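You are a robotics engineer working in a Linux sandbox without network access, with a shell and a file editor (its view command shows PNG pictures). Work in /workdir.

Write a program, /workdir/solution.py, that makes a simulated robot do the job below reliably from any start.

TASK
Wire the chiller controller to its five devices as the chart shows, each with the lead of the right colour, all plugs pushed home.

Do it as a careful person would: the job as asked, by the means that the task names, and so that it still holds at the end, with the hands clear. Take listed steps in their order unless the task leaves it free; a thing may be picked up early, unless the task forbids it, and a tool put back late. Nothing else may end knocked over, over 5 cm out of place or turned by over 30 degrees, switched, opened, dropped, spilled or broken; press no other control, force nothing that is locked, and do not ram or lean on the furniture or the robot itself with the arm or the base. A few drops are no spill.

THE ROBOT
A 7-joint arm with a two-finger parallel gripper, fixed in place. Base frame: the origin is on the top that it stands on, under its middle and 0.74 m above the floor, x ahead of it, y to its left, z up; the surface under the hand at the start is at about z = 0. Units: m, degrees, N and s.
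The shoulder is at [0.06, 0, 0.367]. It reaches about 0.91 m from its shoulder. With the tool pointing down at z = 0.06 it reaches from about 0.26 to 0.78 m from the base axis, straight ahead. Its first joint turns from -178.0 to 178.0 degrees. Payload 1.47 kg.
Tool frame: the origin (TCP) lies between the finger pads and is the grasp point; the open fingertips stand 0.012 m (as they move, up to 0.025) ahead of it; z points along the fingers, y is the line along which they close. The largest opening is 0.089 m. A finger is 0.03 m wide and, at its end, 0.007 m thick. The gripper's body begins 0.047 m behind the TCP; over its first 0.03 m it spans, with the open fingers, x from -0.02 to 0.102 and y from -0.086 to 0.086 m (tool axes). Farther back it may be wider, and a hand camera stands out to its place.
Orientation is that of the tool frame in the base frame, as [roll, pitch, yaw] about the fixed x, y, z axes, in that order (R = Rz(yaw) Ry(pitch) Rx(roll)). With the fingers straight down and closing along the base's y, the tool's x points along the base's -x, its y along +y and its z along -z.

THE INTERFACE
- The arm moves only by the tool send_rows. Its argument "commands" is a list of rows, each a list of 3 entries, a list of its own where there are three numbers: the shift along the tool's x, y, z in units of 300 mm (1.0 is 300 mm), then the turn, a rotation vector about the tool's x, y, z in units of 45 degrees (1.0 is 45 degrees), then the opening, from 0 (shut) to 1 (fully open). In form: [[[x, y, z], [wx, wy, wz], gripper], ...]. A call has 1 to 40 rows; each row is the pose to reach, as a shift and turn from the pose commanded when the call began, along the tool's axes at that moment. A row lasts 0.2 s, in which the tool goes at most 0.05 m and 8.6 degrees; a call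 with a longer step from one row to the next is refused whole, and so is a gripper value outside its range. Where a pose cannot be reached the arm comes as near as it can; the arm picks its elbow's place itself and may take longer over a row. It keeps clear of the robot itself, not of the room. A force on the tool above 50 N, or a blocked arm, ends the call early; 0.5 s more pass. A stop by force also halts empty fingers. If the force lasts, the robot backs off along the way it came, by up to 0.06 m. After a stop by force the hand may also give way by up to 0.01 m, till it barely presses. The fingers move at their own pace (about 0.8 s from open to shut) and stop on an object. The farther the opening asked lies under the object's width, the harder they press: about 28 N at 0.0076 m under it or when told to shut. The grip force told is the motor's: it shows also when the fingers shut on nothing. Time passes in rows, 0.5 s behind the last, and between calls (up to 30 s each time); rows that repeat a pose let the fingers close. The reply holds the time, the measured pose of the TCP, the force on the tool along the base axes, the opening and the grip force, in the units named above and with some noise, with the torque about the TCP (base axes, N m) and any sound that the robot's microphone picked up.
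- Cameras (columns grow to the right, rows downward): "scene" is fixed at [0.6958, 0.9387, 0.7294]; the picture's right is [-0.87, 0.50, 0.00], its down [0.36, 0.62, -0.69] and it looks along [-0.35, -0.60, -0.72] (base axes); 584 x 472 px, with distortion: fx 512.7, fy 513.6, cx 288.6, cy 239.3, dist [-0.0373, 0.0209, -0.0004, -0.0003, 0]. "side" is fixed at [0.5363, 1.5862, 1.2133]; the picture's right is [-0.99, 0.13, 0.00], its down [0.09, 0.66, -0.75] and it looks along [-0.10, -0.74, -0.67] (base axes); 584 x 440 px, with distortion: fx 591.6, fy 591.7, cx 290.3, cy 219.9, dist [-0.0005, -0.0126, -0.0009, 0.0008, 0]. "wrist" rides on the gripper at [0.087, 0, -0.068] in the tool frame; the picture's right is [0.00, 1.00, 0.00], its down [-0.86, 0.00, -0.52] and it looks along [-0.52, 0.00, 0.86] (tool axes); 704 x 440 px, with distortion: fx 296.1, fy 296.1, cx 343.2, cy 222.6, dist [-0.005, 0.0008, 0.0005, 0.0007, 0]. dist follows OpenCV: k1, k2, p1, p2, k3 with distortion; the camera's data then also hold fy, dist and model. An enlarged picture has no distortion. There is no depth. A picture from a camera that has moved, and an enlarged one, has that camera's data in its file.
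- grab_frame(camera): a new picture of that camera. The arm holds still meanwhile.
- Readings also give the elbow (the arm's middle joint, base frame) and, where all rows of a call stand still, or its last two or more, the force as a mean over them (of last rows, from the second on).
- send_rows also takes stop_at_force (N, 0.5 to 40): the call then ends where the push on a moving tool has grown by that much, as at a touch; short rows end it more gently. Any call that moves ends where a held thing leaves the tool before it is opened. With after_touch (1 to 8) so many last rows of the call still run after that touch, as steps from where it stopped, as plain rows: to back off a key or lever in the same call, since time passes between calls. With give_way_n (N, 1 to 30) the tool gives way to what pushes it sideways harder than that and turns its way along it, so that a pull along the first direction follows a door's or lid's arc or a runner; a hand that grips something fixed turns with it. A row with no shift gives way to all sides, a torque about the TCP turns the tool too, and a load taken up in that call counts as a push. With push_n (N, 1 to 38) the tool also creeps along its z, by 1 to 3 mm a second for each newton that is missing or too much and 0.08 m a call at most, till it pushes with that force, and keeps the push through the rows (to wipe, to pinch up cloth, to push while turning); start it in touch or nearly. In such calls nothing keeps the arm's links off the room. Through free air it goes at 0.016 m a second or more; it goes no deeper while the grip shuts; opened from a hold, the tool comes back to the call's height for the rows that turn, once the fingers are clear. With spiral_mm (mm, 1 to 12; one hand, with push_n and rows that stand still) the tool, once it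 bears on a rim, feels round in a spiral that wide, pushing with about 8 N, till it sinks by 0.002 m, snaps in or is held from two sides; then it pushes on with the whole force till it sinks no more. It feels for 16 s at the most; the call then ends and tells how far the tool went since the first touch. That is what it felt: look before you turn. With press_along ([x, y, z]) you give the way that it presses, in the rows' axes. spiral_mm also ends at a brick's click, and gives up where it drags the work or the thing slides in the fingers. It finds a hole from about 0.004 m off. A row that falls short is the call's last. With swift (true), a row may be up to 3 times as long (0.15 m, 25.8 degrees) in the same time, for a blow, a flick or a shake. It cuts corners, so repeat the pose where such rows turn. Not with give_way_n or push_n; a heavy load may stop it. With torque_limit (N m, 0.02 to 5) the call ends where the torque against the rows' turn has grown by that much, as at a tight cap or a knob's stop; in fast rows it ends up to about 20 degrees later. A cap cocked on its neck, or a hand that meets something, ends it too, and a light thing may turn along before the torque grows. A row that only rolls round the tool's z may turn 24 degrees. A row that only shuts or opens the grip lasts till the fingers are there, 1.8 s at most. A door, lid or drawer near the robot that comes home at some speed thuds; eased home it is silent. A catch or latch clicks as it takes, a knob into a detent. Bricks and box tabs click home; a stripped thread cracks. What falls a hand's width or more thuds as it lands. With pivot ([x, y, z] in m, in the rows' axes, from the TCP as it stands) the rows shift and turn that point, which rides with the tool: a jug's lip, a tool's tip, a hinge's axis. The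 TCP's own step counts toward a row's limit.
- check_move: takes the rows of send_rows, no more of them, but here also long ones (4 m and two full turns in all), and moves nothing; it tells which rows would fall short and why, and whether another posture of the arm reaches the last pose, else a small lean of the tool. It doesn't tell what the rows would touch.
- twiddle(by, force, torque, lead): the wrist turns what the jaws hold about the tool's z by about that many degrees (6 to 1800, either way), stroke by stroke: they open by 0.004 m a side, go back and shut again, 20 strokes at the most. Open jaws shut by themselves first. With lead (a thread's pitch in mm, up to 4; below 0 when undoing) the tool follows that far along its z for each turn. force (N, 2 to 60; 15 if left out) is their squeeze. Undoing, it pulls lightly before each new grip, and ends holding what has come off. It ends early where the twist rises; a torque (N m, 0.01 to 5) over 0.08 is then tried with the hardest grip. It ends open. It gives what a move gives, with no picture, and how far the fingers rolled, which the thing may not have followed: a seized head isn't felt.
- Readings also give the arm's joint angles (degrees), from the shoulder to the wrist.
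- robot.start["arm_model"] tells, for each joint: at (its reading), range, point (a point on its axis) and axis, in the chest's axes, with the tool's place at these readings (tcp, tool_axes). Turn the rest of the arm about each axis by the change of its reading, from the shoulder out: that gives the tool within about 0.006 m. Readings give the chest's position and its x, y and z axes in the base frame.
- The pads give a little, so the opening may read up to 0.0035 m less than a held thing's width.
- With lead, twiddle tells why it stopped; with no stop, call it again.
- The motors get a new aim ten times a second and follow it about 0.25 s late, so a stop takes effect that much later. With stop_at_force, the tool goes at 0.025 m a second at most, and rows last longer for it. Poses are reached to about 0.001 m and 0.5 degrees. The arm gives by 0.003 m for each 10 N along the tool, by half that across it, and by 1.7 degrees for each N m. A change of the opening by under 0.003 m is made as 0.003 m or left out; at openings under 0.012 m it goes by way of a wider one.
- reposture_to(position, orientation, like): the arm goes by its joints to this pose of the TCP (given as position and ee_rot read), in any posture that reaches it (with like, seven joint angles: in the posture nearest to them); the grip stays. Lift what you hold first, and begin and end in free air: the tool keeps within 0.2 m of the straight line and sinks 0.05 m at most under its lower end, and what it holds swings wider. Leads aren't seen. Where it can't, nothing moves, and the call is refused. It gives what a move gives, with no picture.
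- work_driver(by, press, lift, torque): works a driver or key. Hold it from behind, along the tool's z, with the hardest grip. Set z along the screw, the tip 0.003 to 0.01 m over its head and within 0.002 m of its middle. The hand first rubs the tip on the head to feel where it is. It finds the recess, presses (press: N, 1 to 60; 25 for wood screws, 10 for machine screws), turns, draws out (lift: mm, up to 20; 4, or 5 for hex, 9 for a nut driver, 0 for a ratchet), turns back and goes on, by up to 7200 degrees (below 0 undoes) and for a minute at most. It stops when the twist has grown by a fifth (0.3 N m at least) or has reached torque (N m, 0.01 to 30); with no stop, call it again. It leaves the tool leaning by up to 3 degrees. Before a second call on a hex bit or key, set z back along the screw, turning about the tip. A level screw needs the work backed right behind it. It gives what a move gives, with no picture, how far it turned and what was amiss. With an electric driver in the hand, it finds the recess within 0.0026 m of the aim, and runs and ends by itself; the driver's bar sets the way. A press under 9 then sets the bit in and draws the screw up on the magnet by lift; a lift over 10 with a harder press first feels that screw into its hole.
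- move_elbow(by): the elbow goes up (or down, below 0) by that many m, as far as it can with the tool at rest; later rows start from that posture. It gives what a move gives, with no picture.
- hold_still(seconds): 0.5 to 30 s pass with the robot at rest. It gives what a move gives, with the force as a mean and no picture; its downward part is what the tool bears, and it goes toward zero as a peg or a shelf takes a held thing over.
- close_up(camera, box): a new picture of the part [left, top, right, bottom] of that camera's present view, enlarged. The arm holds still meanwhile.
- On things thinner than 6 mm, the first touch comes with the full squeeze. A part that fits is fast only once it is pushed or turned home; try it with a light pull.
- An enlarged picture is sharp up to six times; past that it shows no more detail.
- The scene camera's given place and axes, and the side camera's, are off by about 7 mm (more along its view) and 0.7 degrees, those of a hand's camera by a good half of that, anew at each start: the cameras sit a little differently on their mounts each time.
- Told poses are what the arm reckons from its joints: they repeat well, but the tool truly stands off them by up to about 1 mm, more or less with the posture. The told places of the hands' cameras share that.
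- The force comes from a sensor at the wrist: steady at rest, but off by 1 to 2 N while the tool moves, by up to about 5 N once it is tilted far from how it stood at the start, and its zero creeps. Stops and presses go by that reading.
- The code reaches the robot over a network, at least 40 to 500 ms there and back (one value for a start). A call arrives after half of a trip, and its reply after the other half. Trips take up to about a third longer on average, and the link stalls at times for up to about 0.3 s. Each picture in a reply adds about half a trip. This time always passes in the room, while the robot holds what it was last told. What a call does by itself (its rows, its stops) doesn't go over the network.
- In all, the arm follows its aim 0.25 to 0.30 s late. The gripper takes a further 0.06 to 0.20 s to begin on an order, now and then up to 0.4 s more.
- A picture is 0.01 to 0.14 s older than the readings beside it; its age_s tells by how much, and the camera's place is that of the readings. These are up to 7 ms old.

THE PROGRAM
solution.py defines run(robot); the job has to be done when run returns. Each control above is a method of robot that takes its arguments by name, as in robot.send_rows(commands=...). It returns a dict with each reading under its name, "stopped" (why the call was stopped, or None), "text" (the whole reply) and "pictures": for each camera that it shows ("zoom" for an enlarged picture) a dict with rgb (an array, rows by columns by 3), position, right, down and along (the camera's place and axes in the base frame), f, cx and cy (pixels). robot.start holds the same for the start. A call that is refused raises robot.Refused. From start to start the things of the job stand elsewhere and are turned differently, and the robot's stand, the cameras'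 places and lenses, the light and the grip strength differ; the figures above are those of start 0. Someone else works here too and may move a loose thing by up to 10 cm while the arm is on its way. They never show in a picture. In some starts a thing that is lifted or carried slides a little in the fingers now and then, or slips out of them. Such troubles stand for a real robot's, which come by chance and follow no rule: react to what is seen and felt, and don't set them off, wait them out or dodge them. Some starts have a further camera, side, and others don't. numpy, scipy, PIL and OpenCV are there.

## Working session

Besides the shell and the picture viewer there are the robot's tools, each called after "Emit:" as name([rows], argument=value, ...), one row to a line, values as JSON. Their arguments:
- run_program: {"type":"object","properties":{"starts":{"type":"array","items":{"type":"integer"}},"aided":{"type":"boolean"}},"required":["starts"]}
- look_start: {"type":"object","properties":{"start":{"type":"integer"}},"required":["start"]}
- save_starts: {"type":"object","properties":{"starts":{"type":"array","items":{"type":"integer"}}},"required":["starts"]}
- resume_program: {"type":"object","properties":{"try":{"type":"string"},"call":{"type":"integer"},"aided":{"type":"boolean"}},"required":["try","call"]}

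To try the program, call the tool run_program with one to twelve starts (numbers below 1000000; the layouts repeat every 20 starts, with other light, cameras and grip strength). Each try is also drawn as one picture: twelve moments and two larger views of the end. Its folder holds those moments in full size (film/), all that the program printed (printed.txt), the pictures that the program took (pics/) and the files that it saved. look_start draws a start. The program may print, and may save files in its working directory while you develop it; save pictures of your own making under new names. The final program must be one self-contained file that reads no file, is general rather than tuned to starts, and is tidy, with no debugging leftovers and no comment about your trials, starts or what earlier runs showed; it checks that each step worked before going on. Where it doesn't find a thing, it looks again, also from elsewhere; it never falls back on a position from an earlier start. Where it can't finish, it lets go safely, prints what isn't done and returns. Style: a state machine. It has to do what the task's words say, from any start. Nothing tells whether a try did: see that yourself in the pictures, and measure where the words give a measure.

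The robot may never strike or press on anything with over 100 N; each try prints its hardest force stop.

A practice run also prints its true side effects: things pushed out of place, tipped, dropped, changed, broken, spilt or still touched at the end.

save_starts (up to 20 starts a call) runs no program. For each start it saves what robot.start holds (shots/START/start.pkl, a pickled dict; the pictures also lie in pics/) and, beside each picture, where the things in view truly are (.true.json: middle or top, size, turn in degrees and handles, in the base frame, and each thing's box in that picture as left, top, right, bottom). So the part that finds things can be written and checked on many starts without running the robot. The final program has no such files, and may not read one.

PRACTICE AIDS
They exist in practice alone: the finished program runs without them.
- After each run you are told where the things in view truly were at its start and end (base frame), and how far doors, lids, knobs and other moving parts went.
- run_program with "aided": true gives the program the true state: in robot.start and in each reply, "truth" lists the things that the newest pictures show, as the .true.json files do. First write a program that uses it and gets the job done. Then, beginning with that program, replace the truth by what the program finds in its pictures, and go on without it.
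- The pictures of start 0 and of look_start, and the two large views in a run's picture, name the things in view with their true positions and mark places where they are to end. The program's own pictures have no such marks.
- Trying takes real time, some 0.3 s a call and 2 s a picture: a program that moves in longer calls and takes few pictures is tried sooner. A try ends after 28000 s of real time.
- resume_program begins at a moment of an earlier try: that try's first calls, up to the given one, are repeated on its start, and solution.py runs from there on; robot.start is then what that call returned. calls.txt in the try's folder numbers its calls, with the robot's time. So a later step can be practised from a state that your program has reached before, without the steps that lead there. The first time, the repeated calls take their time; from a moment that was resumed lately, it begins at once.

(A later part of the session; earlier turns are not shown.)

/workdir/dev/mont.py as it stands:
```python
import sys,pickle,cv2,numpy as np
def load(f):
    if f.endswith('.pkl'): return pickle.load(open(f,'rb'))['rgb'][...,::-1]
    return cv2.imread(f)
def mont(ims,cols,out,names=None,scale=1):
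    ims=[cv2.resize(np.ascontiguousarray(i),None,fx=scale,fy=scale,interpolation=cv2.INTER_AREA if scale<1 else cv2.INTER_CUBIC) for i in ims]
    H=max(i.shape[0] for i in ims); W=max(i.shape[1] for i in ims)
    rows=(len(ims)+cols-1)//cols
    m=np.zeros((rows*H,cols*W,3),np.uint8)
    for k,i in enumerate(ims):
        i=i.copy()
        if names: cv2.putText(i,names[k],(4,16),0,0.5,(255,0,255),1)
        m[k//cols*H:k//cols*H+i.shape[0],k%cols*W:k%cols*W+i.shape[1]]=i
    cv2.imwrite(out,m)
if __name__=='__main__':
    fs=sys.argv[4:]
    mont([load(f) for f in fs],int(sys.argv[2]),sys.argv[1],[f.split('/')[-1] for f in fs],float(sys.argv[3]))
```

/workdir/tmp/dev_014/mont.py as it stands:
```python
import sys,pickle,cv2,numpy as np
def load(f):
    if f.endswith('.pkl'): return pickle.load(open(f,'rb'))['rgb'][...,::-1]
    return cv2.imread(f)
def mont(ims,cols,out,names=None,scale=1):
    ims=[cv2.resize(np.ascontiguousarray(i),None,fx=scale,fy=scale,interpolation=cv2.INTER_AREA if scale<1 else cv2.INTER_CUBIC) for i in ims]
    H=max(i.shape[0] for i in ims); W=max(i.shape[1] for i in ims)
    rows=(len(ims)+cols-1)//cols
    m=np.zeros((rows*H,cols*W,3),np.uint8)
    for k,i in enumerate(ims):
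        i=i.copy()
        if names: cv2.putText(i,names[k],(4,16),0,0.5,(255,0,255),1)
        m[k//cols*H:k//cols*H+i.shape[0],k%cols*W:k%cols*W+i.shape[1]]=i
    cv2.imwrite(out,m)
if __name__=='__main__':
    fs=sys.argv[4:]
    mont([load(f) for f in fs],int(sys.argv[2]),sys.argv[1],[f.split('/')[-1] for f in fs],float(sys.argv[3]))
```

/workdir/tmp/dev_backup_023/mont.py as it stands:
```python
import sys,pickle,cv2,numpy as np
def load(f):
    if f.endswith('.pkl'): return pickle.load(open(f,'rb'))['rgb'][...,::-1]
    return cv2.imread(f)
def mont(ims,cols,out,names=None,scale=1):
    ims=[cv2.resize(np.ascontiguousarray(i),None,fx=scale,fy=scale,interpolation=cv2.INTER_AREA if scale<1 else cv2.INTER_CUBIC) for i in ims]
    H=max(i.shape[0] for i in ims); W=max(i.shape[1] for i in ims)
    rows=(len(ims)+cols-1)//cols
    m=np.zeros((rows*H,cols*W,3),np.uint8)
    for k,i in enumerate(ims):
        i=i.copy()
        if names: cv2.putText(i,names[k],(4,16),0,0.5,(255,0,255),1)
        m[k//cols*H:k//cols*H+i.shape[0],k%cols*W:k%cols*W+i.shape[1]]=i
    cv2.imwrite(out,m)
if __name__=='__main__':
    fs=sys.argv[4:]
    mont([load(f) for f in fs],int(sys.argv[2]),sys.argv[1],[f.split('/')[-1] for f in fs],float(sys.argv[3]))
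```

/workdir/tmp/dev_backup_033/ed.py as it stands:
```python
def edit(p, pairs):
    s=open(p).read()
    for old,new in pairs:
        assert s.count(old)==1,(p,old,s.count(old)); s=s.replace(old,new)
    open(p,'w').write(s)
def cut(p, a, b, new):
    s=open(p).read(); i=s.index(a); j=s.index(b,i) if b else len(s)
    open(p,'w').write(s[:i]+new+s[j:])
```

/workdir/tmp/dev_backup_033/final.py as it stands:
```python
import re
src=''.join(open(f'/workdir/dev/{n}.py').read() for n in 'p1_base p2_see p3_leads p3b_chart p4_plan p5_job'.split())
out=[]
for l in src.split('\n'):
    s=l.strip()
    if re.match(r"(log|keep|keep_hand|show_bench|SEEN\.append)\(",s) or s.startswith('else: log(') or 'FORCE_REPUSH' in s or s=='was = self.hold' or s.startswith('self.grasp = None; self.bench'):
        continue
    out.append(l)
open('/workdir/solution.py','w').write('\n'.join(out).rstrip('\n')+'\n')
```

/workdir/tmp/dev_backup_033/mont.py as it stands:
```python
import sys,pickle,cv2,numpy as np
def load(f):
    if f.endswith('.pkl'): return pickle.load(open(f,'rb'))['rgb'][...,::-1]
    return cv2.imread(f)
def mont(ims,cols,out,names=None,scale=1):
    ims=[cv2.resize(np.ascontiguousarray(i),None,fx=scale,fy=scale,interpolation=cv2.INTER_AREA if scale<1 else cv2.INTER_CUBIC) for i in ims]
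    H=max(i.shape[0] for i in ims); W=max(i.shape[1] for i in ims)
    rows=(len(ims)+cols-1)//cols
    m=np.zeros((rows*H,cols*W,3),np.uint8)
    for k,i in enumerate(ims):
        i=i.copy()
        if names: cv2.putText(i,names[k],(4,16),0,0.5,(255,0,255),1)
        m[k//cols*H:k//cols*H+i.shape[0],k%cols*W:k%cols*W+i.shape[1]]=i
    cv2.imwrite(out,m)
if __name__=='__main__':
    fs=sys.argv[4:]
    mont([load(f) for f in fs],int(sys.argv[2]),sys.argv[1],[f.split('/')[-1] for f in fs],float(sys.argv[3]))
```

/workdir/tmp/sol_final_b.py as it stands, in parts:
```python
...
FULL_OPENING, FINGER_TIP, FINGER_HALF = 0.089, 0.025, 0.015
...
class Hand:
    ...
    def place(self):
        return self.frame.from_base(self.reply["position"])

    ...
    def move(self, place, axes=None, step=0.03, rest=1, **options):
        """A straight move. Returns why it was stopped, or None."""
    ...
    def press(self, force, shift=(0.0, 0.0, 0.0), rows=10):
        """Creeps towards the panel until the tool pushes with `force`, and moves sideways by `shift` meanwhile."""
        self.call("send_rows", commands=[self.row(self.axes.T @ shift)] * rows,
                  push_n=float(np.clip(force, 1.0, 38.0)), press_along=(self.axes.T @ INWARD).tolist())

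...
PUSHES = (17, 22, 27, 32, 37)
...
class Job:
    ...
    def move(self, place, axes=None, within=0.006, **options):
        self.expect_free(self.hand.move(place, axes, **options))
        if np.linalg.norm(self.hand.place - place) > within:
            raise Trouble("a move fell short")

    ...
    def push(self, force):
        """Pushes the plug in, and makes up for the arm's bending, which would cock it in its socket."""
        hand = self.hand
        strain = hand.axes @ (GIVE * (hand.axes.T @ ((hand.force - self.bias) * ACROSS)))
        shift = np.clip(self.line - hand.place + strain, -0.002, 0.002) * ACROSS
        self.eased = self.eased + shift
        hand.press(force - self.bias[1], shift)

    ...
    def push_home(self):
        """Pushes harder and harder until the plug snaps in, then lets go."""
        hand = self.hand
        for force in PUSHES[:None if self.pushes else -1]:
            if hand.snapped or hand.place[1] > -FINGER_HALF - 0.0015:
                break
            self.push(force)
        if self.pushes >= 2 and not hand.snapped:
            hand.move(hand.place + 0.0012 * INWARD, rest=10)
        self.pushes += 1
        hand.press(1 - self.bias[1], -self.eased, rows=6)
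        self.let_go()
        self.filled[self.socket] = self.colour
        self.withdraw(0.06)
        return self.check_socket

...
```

View /workdir/tmp/m.png

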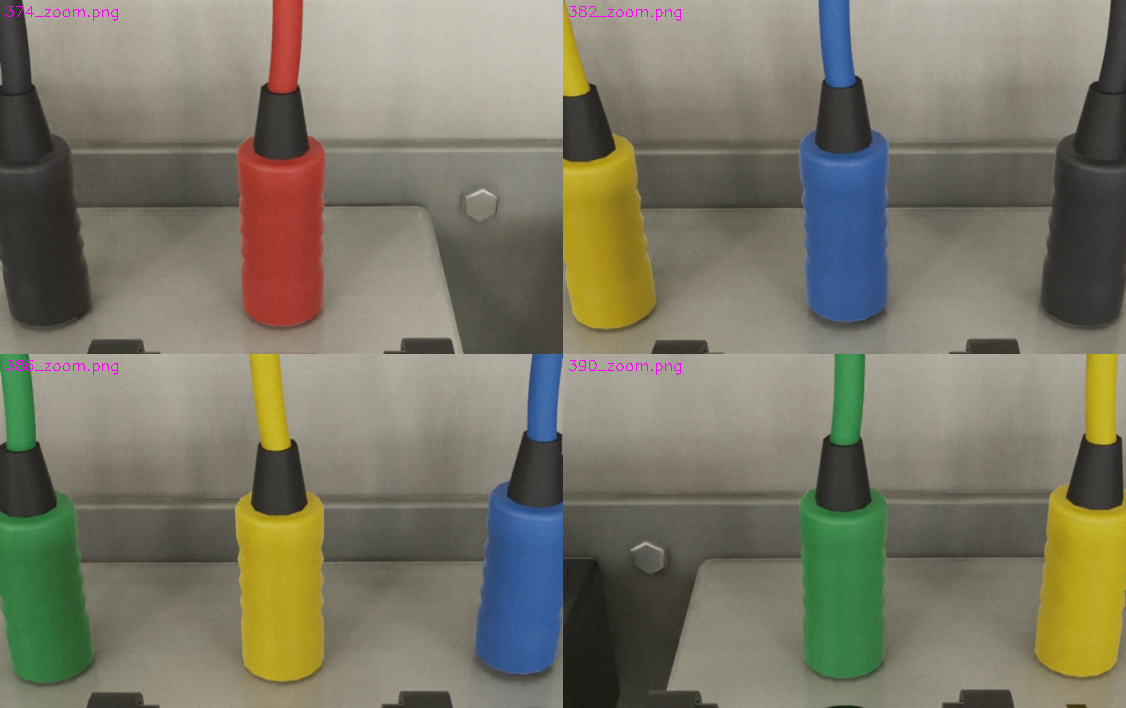

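```bash
cd /workdir; ls runs/036_start121/pics/*.png | sed 's/.*\///' | tr '\n' ' '; echo; awk '{printf "%s:%s:%s ", $1,$2,substr($4,1,4)}' runs/036_start121/calls.txt | cut -c1-6000
```

```text
000_scene.png 000_side.png 000_wrist.png 003_scene.png 005_wrist.png 008_zoom.png 010_zoom.png 012_zoom.png 015_zoom.png 018_zoom.png 020_zoom.png 022_zoom.png 025_zoom.png 027_zoom.png 028_zoom.png 029_zoom.png 032_wrist.png 033_zoom.png 037_zoom.png 038_zoom.png 041_zoom.png 062_zoom.png 066_zoom.png 076_zoom.png 080_zoom.png 081_zoom.png 084_zoom.png 094_zoom.png 097_zoom.png 106_zoom.png 109_zoom.png 110_zoom.png 113_zoom.png 132_zoom.png 135_zoom.png 144_zoom.png 148_zoom.png 149_zoom.png 151_zoom.png 160_zoom.png 164_zoom.png 174_zoom.png 177_zoom.png 178_zoom.png 181_zoom.png 198_zoom.png 201_zoom.png 210_zoom.png 213_zoom.png 214_zoom.png 217_zoom.png 225_zoom.png 229_zoom.png 236_zoom.png 239_zoom.png 240_zoom.png 243_zoom.png 260_zoom.png 263_zoom.png 274_zoom.png 277_zoom.png 278_zoom.png 280_zoom.png 289_zoom.png 292_zoom.png 299_zoom.png 302_zoom.png 303_zoom.png 305_zoom.png 322_zoom.png 325_zoom.png 336_zoom.png 339_zoom.png 340_zoom.png 342_zoom.png 351_zoom.png 354_zoom.png 361_zoom.png 365_zoom.png 369_zoom.png 374_zoom.png 378_zoom.png 382_zoom.png 386_zoom.png 390_zoom.png 394_zoom.png 398_zoom.png 402_zoom.png 
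1:1.1:send 2:2.7:send 3:2.9:grab 4:7.3:repo 5:7.6:grab 6:11.3:repo 7:11.6:clos 8:13.6:repo 9:13.8:clos 10:16.2:repo 11:16.4:clos 12:19.0:repo 13:19.2:clos 14:21.8:repo 15:22.0:clos 16:24.0:repo 17:24.2:clos 18:26.5:repo 19:26.8:clos 20:29.8:repo 21:30.1:clos 22:32.3:repo 23:32.6:clos 24:33.0:clos 25:33.4:clos 26:34.9:repo 27:35.1:grab 28:35.5:clos 29:41.2:send 30:43.3:repo 31:43.5:clos 32:43.9:clos 33:48.4:repo 34:48.6:clos 35:50.6:send 36:53.9:send 37:55.5:send 38:56.6:send 39:60.6:send 40:68.2:send 41:70.7:repo 42:79.9:send 43:82.5:send 44:85.7:hold 45:88.3:send 46:92.3:send 47:93.8:repo 48:95.7:send 49:96.0:clos 50:99.0:send 51:101.2:send 52:101.4:clos 53:103.6:send 54:106.4:send 55:109.2:send 56:112.0:send 57:113.9:send 58:115.7:send 59:117.5:send 60:117.8:clos 61:119.3:send 62:121.0:repo 63:121.3:clos 64:121.7:clos 65:126.3:repo 66:126.5:clos 67:128.5:send 68:131.8:send 69:133.4:send 70:134.5:send 71:138.5:send 72:141.2:repo 73:143.2:send 74:143.5:clos 75:146.0:send 76:148.1:send 77:148.3:clos 78:150.3:send 79:153.1:send 80:155.9:send 81:157.9:send 82:159.7:send 83:161.2:send 84:161.5:clos 85:163.1:send 86:165.0:repo 87:165.2:clos 88:165.7:clos 89:169.1:repo 90:169.3:clos 91:171.3:send 92:174.5:send 93:176.1:send 94:177.3:send 95:181.2:send 96:188.9:send 97:191.5:repo 98:200.6:send 99:203.0:send 100:206.3:hold 101:208.9:send 102:213.1:send 103:214.7:repo 104:216.7:send 105:217.0:clos 106:219.3:send 107:221.4:send 108:221.7:clos 109:223.8:send 110:226.5:send 111:229.3:send 112:232.1:send 113:234.1:send 114:236.1:send 115:237.8:send 116:238.1:clos 117:239.7:send 118:241.8:repo 119:242.1:clos 120:242.5:clos 121:246.9:repo 122:247.1:clos 123:249.1:send 124:252.4:send 125:254.2:send 126:255.4:send 127:259.4:send 128:262.0:repo 129:264.0:send 130:264.2:clos 131:266.7:send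 132:268.8:send 133:269.1:clos 134:271.1:send 135:273.8:send 136:276.6:send 137:279.4:send 138:282.1:send 139:284.1:send 140:285.7:send 141:287.5:send 142:287.8:clos 143:289.3:send 144:291.1:repo 145:291.4:clos 146:291.8:clos 147:297.1:repo 148:297.3:clos 149:299.3:send 150:302.6:send 151:304.2:send 152:305.4:send 153:309.4:send 154:316.8:send 155:320.1:repo 156:329.4:send 157:331.4:send 158:334.7:hold 159:337.3:send 160:341.3:send 161:342.6:repo 162:344.6:send 163:344.8:clos 164:347.3:send 165:349.3:send 166:349.6:clos 167:351.6:send 168:354.4:send 169:357.1:send 170:359.9:send 171:361.9:send 172:363.5:send 173:365.3:send 174:365.6:clos 175:367.1:send 176:369.1:repo 177:369.3:clos 178:369.7:clos 179:373.7:repo 180:373.9:clos 181:375.9:send 182:379.2:send 183:380.8:send 184:382.0:send 185:385.9:send 186:388.8:repo 187:390.8:send 188:391.0:clos 189:393.8:send 190:396.0:send 191:396.2:clos 192:398.6:send 193:401.4:send 194:404.1:send 195:406.1:send 196:407.7:send 197:409.5:send 198:409.8:clos 199:411.3:send 200:413.3:repo 201:413.6:clos 202:414.0:clos 203:417.1:repo 204:417.4:clos 205:419.3:send 206:422.4:send 207:424.0:send 208:425.1:send 209:428.9:send 210:436.5:send 211:439.4:repo 212:448.7:send 213:452.3:send 214:455.6:hold 215:458.2:send 216:462.6:send 217:463.9:repo 218:465.9:send 219:466.1:clos 220:468.4:send 221:470.4:send 222:470.7:clos 223:472.7:send 224:475.5:send 225:478.2:send 226:481.0:send 227:483.8:send 228:486.6:send 229:488.5:send 230:489.9:send 231:491.7:send 232:492.0:clos 233:493.5:send 234:495.4:repo 235:495.7:clos 236:496.1:clos 237:499.5:repo 238:499.8:clos 239:501.8:send 240:505.0:send 241:506.6:send 242:507.8:send 243:511.8:send 244:514.4:repo 245:516.3:send 246:516.6:clos 247:519.0:send 248:521.1:send 249:521.3:clos 250:523.3:send 251:526.1:send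 252:528.9:send 253:530.9:send 254:532.5:send 255:534.2:send 256:534.5:clos 257:536.0:send 258:537.8:repo 259:538.1:clos 260:538.5:clos 261:541.4:repo 262:541.7:clos 263:543.7:send 264:546.9:send 265:548.5:send 266:549.7:send 267:553.7:send 268:561.1:send 269:563.0:repo 270:572.1:send 271:574.1:send 272:577.4:hold 273:580.0:send 274:584.0:send 275:585.5:repo 276:587.5:send 277:587.8:clos 278:590.2:send 279:592.3:send 280:592.5:clos 281:594.5:send 282:597.3:send 283:600.1:send 284:602.9:send 285:605.6:send 286:608.4:send 287:610.4:send 288:612.6:send 289:614.2:send 290:614.5:clos 291:616.0:send 292:617.9:repo 293:618.1:clos 294:618.5:clos 295:622.3:repo 296:622.5:clos 297:624.5:send 298:627.8:send 299:629.4:send 300:630.5:send 301:634.5:send 302:637.7:repo 303:639.6:send 304:639.9:clos 305:642.4:send 306:644.5:send 307:644.8:clos 308:646.8:send 309:649.6:send 310:652.4:send 311:654.4:send 312:655.7:send 313:657.3:send 314:657.6:clos 315:659.1:send 316:662.3:repo 317:663.6:send 318:663.9:clos 319:665.5:send 320:666.8:repo 321:668.1:send 322:668.4:clos 323:670.0:send 324:671.5:repo 325:672.7:send 326:673.0:clos 327:674.5:send 328:675.8:repo 329:677.0:send 330:677.2:clos 331:678.8:send 332:680.0:repo 333:681.2:send 334:681.5:clos 335:683.0:send 336:684.3:repo 337:685.5:send 338:685.7:clos 339:687.3:send 340:688.5:repo 341:689.7:send 342:689.9:clos 343:691.5:send 344:692.8:repo 345:694.0:send 346:694.2:clos 347:695.8:send 348:697.1:repo 349:698.3:send 350:698.6:clos 351:700.1:send 352:701.5:repo 353:702.7:send 354:702.9:clos 355:704.5:send 356:706.8:repo 
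```

```bash
cd /workdir; cat dev/ps.py; for r in runs/0{21,22,23,33}_start*; do [ -f $r/log.txt ] && grep -h "^seated" $r/log.txt | awk -v r=$r '{print $3}'; done | sort -n | uniq -c
```

```text
import sys,re,glob
for f in sys.argv[1:]:
    out=[];cur=''
    for l in open(f+'/log.txt'):
        if l.startswith('STATE inspect') : cur+='' 
        if l.startswith('socket '): out.append(cur); cur='  '+l.split()[1]+': '
        elif l.startswith('touch') and 'SNAP' in l: cur+='12S '
        elif l.startswith('push '): cur+=l.split()[1]+('S ' if 'SNAP' in l else ' ')
        elif l.startswith('again'): cur+='| again '
        elif l.startswith('seated'): cur+='('+l.split()[2]+') '
        elif l.startswith('TROUBLE'): cur+='!'+l[8:50].strip()+'! '
    out.append(cur); print(f,*out,sep='\n')
      1 -21.8
      1 -18.5
      3 -18.2
      1 -17.9
      1 -17.0
      2 -16.1
      5 -15.8
     11 -15.5
     15 -15.2
     63 -14.9
    124 -14.6
    148 -14.3
     86 -14.0
     34 -13.7
     14 -13.4
     13 -13.1
      2 -12.8
      2 -12.5
      2 -12.2
```

```bash
cd /workdir; python dev/mont.py tmp/m.png 4 0.45 runs/036_start121/pics/{076,106,144,174,210,236,274,299,336,361}_zoom.png; for r in runs/0{21,22,23,33}_start*; do [ -f $r/log.txt ] && python dev/ps.py $r | grep -E "\(-(15\.[5-9]|1[6-9]|2)" | cut -c1-110 | sed "s|^|$r|"; done
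```

```text
runs/021_start19  TEMP: 17S (-15.5) 
runs/021_start22  VALVE: 17 22 27S (-14.6) (-14.3) (-14.9) (-14.6) (-15.5) (-16.1) (-14.6) (-14.9) (-14.0) (-14.3) (-14.9) 
runs/021_start23  2: 17 22S (-15.8) 
runs/021_start23  FAN: 17S (-14.6) (-14.6) (-14.9) (-14.6) (-15.2) (-14.3) (-14.3) (-14.6) (-15.2) (-15.8) (-14.3) 
runs/022_start29  2: 12S (-15.5) 
runs/022_start29  PUMP: 17 22 27 32 (-21.8) | again 17 22 27 32 37 (-18.5) | again 17 22 27 32 37 (-13.7) 
runs/022_start29  VALVE: 17 22 27S (-14.3) (-15.5) (-14.3) (-14.6) (-13.1) (-14.3) (-14.6) (-14.3) (-13.7) (-14.0) (-14.3) 
runs/022_start34  3: 17S (-14.6) (-14.6) (-14.9) (-14.6) (-15.5) (-14.6) (-14.9) (-14.6) (-14.9) (-14.3) (-14.6) 
runs/022_start39  VALVE: 17S (-14.3) (-15.5) (-14.9) (-15.2) (-14.0) (-15.8) (-14.6) (-14.3) (-14.0) (-14.0) (-14.3) 
runs/022_start42  3: 17 22 27 32 (-16.1) | again 17S (-14.3) !the green lead is caught! 
runs/022_start46  TEMP: 17 22 27 32 (-18.2) | again 17 22S (-14.6) 
runs/022_start46  5: 17S (-14.0) (-15.5) (-14.9) (-15.5) (-14.3) (-14.9) (-14.9) (-14.0) (-13.7) (-14.3) (-14.6) 
runs/023_start49  FAN: 17S (-15.8) 
runs/023_start49  VALVE: 17S (-14.3) (-14.3) (-14.3) (-14.3) (-13.1) (-14.3) (-14.9) (-14.3) (-13.7) (-14.0) (-15.8) 
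runs/023_start66  TEMP: 17 22 27 32 (-18.2) | again 17 22 27 32 37 (-17.9) | again 17 22 27S (-15.5) 
runs/023_start66  2: 17 22 27 32 (-18.2) | again 17 22S (-14.0) 
runs/023_start66  FAN: 17 22 27 32 (-17.0) | again 17S (-14.6) 
runs/033_start46  4: 17S (-14.3) (-14.9) (-15.2) (-14.6) (-15.5) (-14.6) (-14.3) (-15.5) (-13.7) (-14.6) (-14.6) 
```

View /workdir/tmp/m.png

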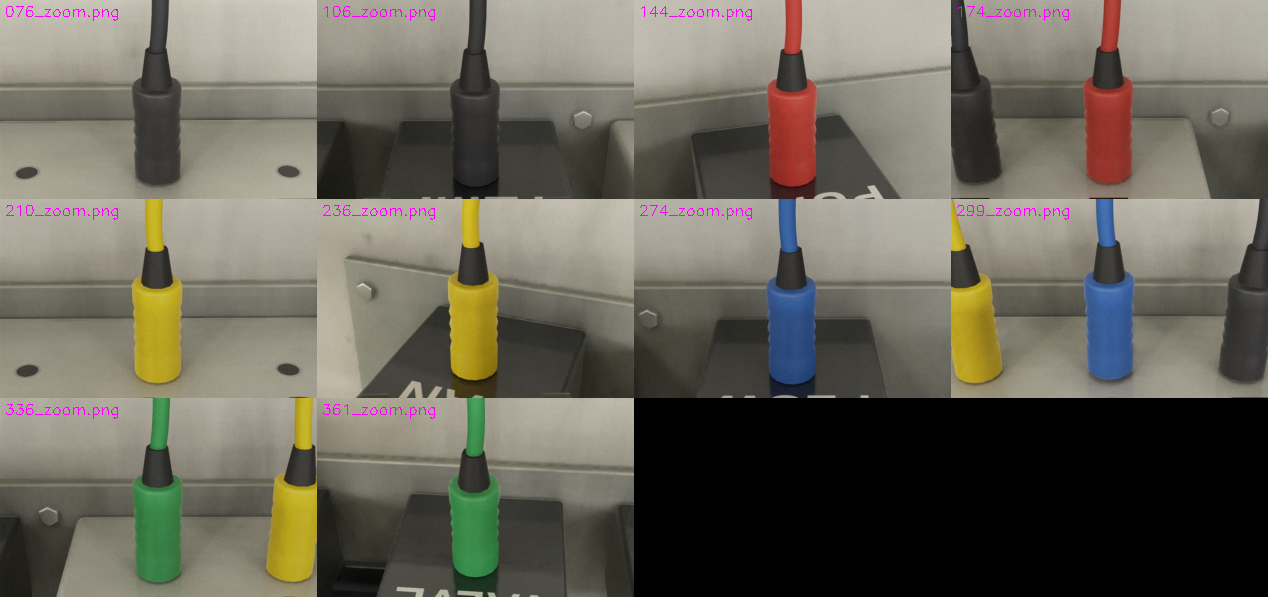

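```bash
cd /workdir; cat > solution.py <<'E'
import numpy as np
from scipy.spatial.transform import Rotation
INW=np.array([.7071,-.7071,0])
def run(robot):
    def show(tag,r):
        print(tag,'in %.1f'%(np.array(r['position'])@INW*1e3),'F %.1f'%(np.array(r['wrist_force'])@INW),[l for l in r['text'].split('\n') if l.startswith('heard')])
    def truth():
        r=robot.grab_frame(camera='wrist'); t=r['truth']; t=t.get('things',[]) if isinstance(t,dict) else t
        print('   ',[(x['name'][:4],round(float(np.array(x['centre'])@INW*1e3),2)) for x in t if 'plug' in x['name'] and x['centre'][2]>.03])
    r=robot.start; show('start',r); truth()
    for f in (12,17,22,1):
        R=Rotation.from_euler('xyz',r['ee_rot'],degrees=True).as_matrix()
        r=robot.send_rows(commands=[[[0,0,0],[0,0,0],0.0]]*(6 if f==1 else 10),push_n=f,press_along=(R.T@INW).tolist()); show(f,r); truth()
    r=robot.send_rows(commands=[[[0,0,0],[0,0,0],0.27]]*2); show('open',r)
    r=robot.send_rows(commands=[[[0,0,-.05*k],[0,0,0],0.27] for k in (1,2,3,4)]); truth()
E
```

```text
(no output)
```

Emit:
resume_program(try="036_start121", call=252, aided=true)

```text
start 121: the program ran to its end; ended at 545 s after 12 calls; force stops 0; side effects: none; picture: runs/037_start121/film.png
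truly, at the start (base frame, m): red lead middle [0.344, 0.204, 0.005]; red plug middle [0.53, 0.319, 0.007], turned -59.0 degrees; red plug middle [0.17, 0.071, 0.007], turned 133.0 degrees; blue lead middle [0.319, 0.21, 0.007]; blue plug middle [0.435, 0.398, 0.007], turned -32.0 degrees; blue plug middle [0.212, 0.019, 0.007], turned 155.0 degrees; black lead middle [0.498, 0.271, 0.003]; black plug middle [0.659, 0.421, 0.007], turned -48.0 degrees; black plug middle [0.334, 0.124, 0.007], turned 132.0 degrees; green lead middle [0.406, 0.337, 0.003]; green plug middle [0.553, 0.501, 0.007], turned -42.0 degrees; green plug middle [0.259, 0.174, 0.007], turned 138.0 degrees; yellow lead middle [0.439, 0.285, 0.005]; yellow plug middle [0.604, 0.424, 0.007], turned 139.0 degrees; yellow plug middle [0.239, 0.219, 0.008], turned -100.0 degrees; wiring chart middle [0.675, -0.019, 0.133], turned -138.0 degrees
truly, at the end (base frame, m): red lead middle [0.566, 0.411, 0.021]; red plug middle [0.714, 0.411, 0.04], turned -76.0 degrees; red plug middle [0.562, 0.259, 0.04], turned -136.0 degrees; blue lead middle [0.486, 0.338, 0.023]; blue plug middle [0.627, 0.324, 0.04], turned -135.0 degrees; blue plug middle [0.505, 0.202, 0.04], turned -136.0 degrees; black lead middle [0.389, 0.236, 0.018]; black plug middle [0.393, 0.09, 0.04], turned -132.0 degrees; black plug middle [0.533, 0.23, 0.04], turned -136.0 degrees; green lead middle [0.394, 0.357, 0.003]; green plug middle [0.58, 0.467, 0.007], turned 113.0 degrees; green plug middle [0.261, 0.192, 0.007], turned 156.0 degrees; yellow lead middle [0.314, 0.143, 0.027]; yellow plug middle [0.28, -0.022, 0.04], turned 48.0 degrees; yellow plug middle [0.477, 0.174, 0.04], turned 29.0 degrees; wiring chart middle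 [0.675, -0.019, 0.133], turned -138.0 degrees
start in 209.9 F -10.3 ['heard: snap']
    [('red ', 214.25), ('red ', 214.25), ('blue', 214.25), ('blue', 212.84), ('blac', 214.25), ('blac', 214.25), ('yell', 213.54), ('yell', 214.25)]
12 in 211.6 F -11.9 []
    [('red ', 214.25), ('red ', 214.25), ('blue', 214.25), ('blue', 214.25), ('blac', 214.25), ('blac', 214.25), ('yell', 213.54), ('yell', 214.25)]
17 in 211.6 F -17.5 []
    [('red ', 214.25), ('red ', 214.25), ('blue', 214.25), ('blue', 214.25), ('blac', 214.25), ('blac', 214.25), ('yell', 213.54), ('yell', 214.25)]
22 in 211.8 F -21.5 []
    [('red ', 214.25), ('red ', 214.25), ('blue', 214.25), ('blue', 214.25), ('blac', 214.25), ('blac', 214.25), ('yell', 213.54), ('yell', 214.25)]
1 in 211.6 F -0.8 []
    [('red ', 214.25), ('red ', 214.25), ('blue', 214.25), ('blue', 214.25), ('blac', 214.25), ('blac', 214.25), ('yell', 213.54), ('yell', 214.25)]
open in 212.3 F 0.4 []
    [('red ', 214.25), ('red ', 214.25), ('blue', 214.25), ('blue', 214.25), ('blac', 214.25), ('blac', 214.25), ('yell', 213.54), ('yell', 214.25)]
```

```bash
cd /workdir; cp solution.py tmp/probe_snap.py; cp tmp/sol_final_b.py solution.py
```

```text
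(no output)
```

```bash
cd /workdir; python - <<'E'
exec(open('dev/ed.py').read())
edit('dev/p5_job.py',[('''        """Pushes harder and harder until the plug snaps in, then lets go."""
        hand = self.hand
        for force in PUSHES[:None if self.pushes else -1]:
            if hand.snapped or hand.place[1] > -FINGER_HALF - 0.0015:
                break
            self.push(force)
''','''        """Pushes harder and harder until the plug snaps in, follows it on to its seat, and lets go."""
        hand, force = self.hand, PUSHES[0]
        for harder in PUSHES[:None if self.pushes else -1]:
            if hand.snapped or hand.place[1] > -FINGER_HALF - 0.0015:
                break
            force = harder
            self.push(force)
'''),('''        if self.pushes >= 2 and not hand.snapped:
            hand.move(''','''        if hand.snapped:
            hand.press(force - self.bias[1], rows=6)
        elif self.pushes >= 2:
            hand.move(''')])
E
python dev/final.py; python -m py_compile solution.py; awk 'length>120' solution.py; cp solution.py tmp/sol_final_c.py; diff tmp/sol_final_b.py tmp/sol_final_c.py
```

```text
1325,1327c1325,1327
<         """Pushes harder and harder until the plug snaps in, then lets go."""
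<         hand = self.hand
<         for force in PUSHES[:None if self.pushes else -1]:
---
>         """Pushes harder and harder until the plug snaps in, follows it on to its seat, and lets go."""
>         hand, force = self.hand, PUSHES[0]
>         for harder in PUSHES[:None if self.pushes else -1]:
1329a1330
>             force = harder
1331c1332,1334
<         if self.pushes >= 2 and not hand.snapped:
---
>         if hand.snapped:
>             hand.press(force - self.bias[1], rows=6)
>         elif self.pushes >= 2:
```

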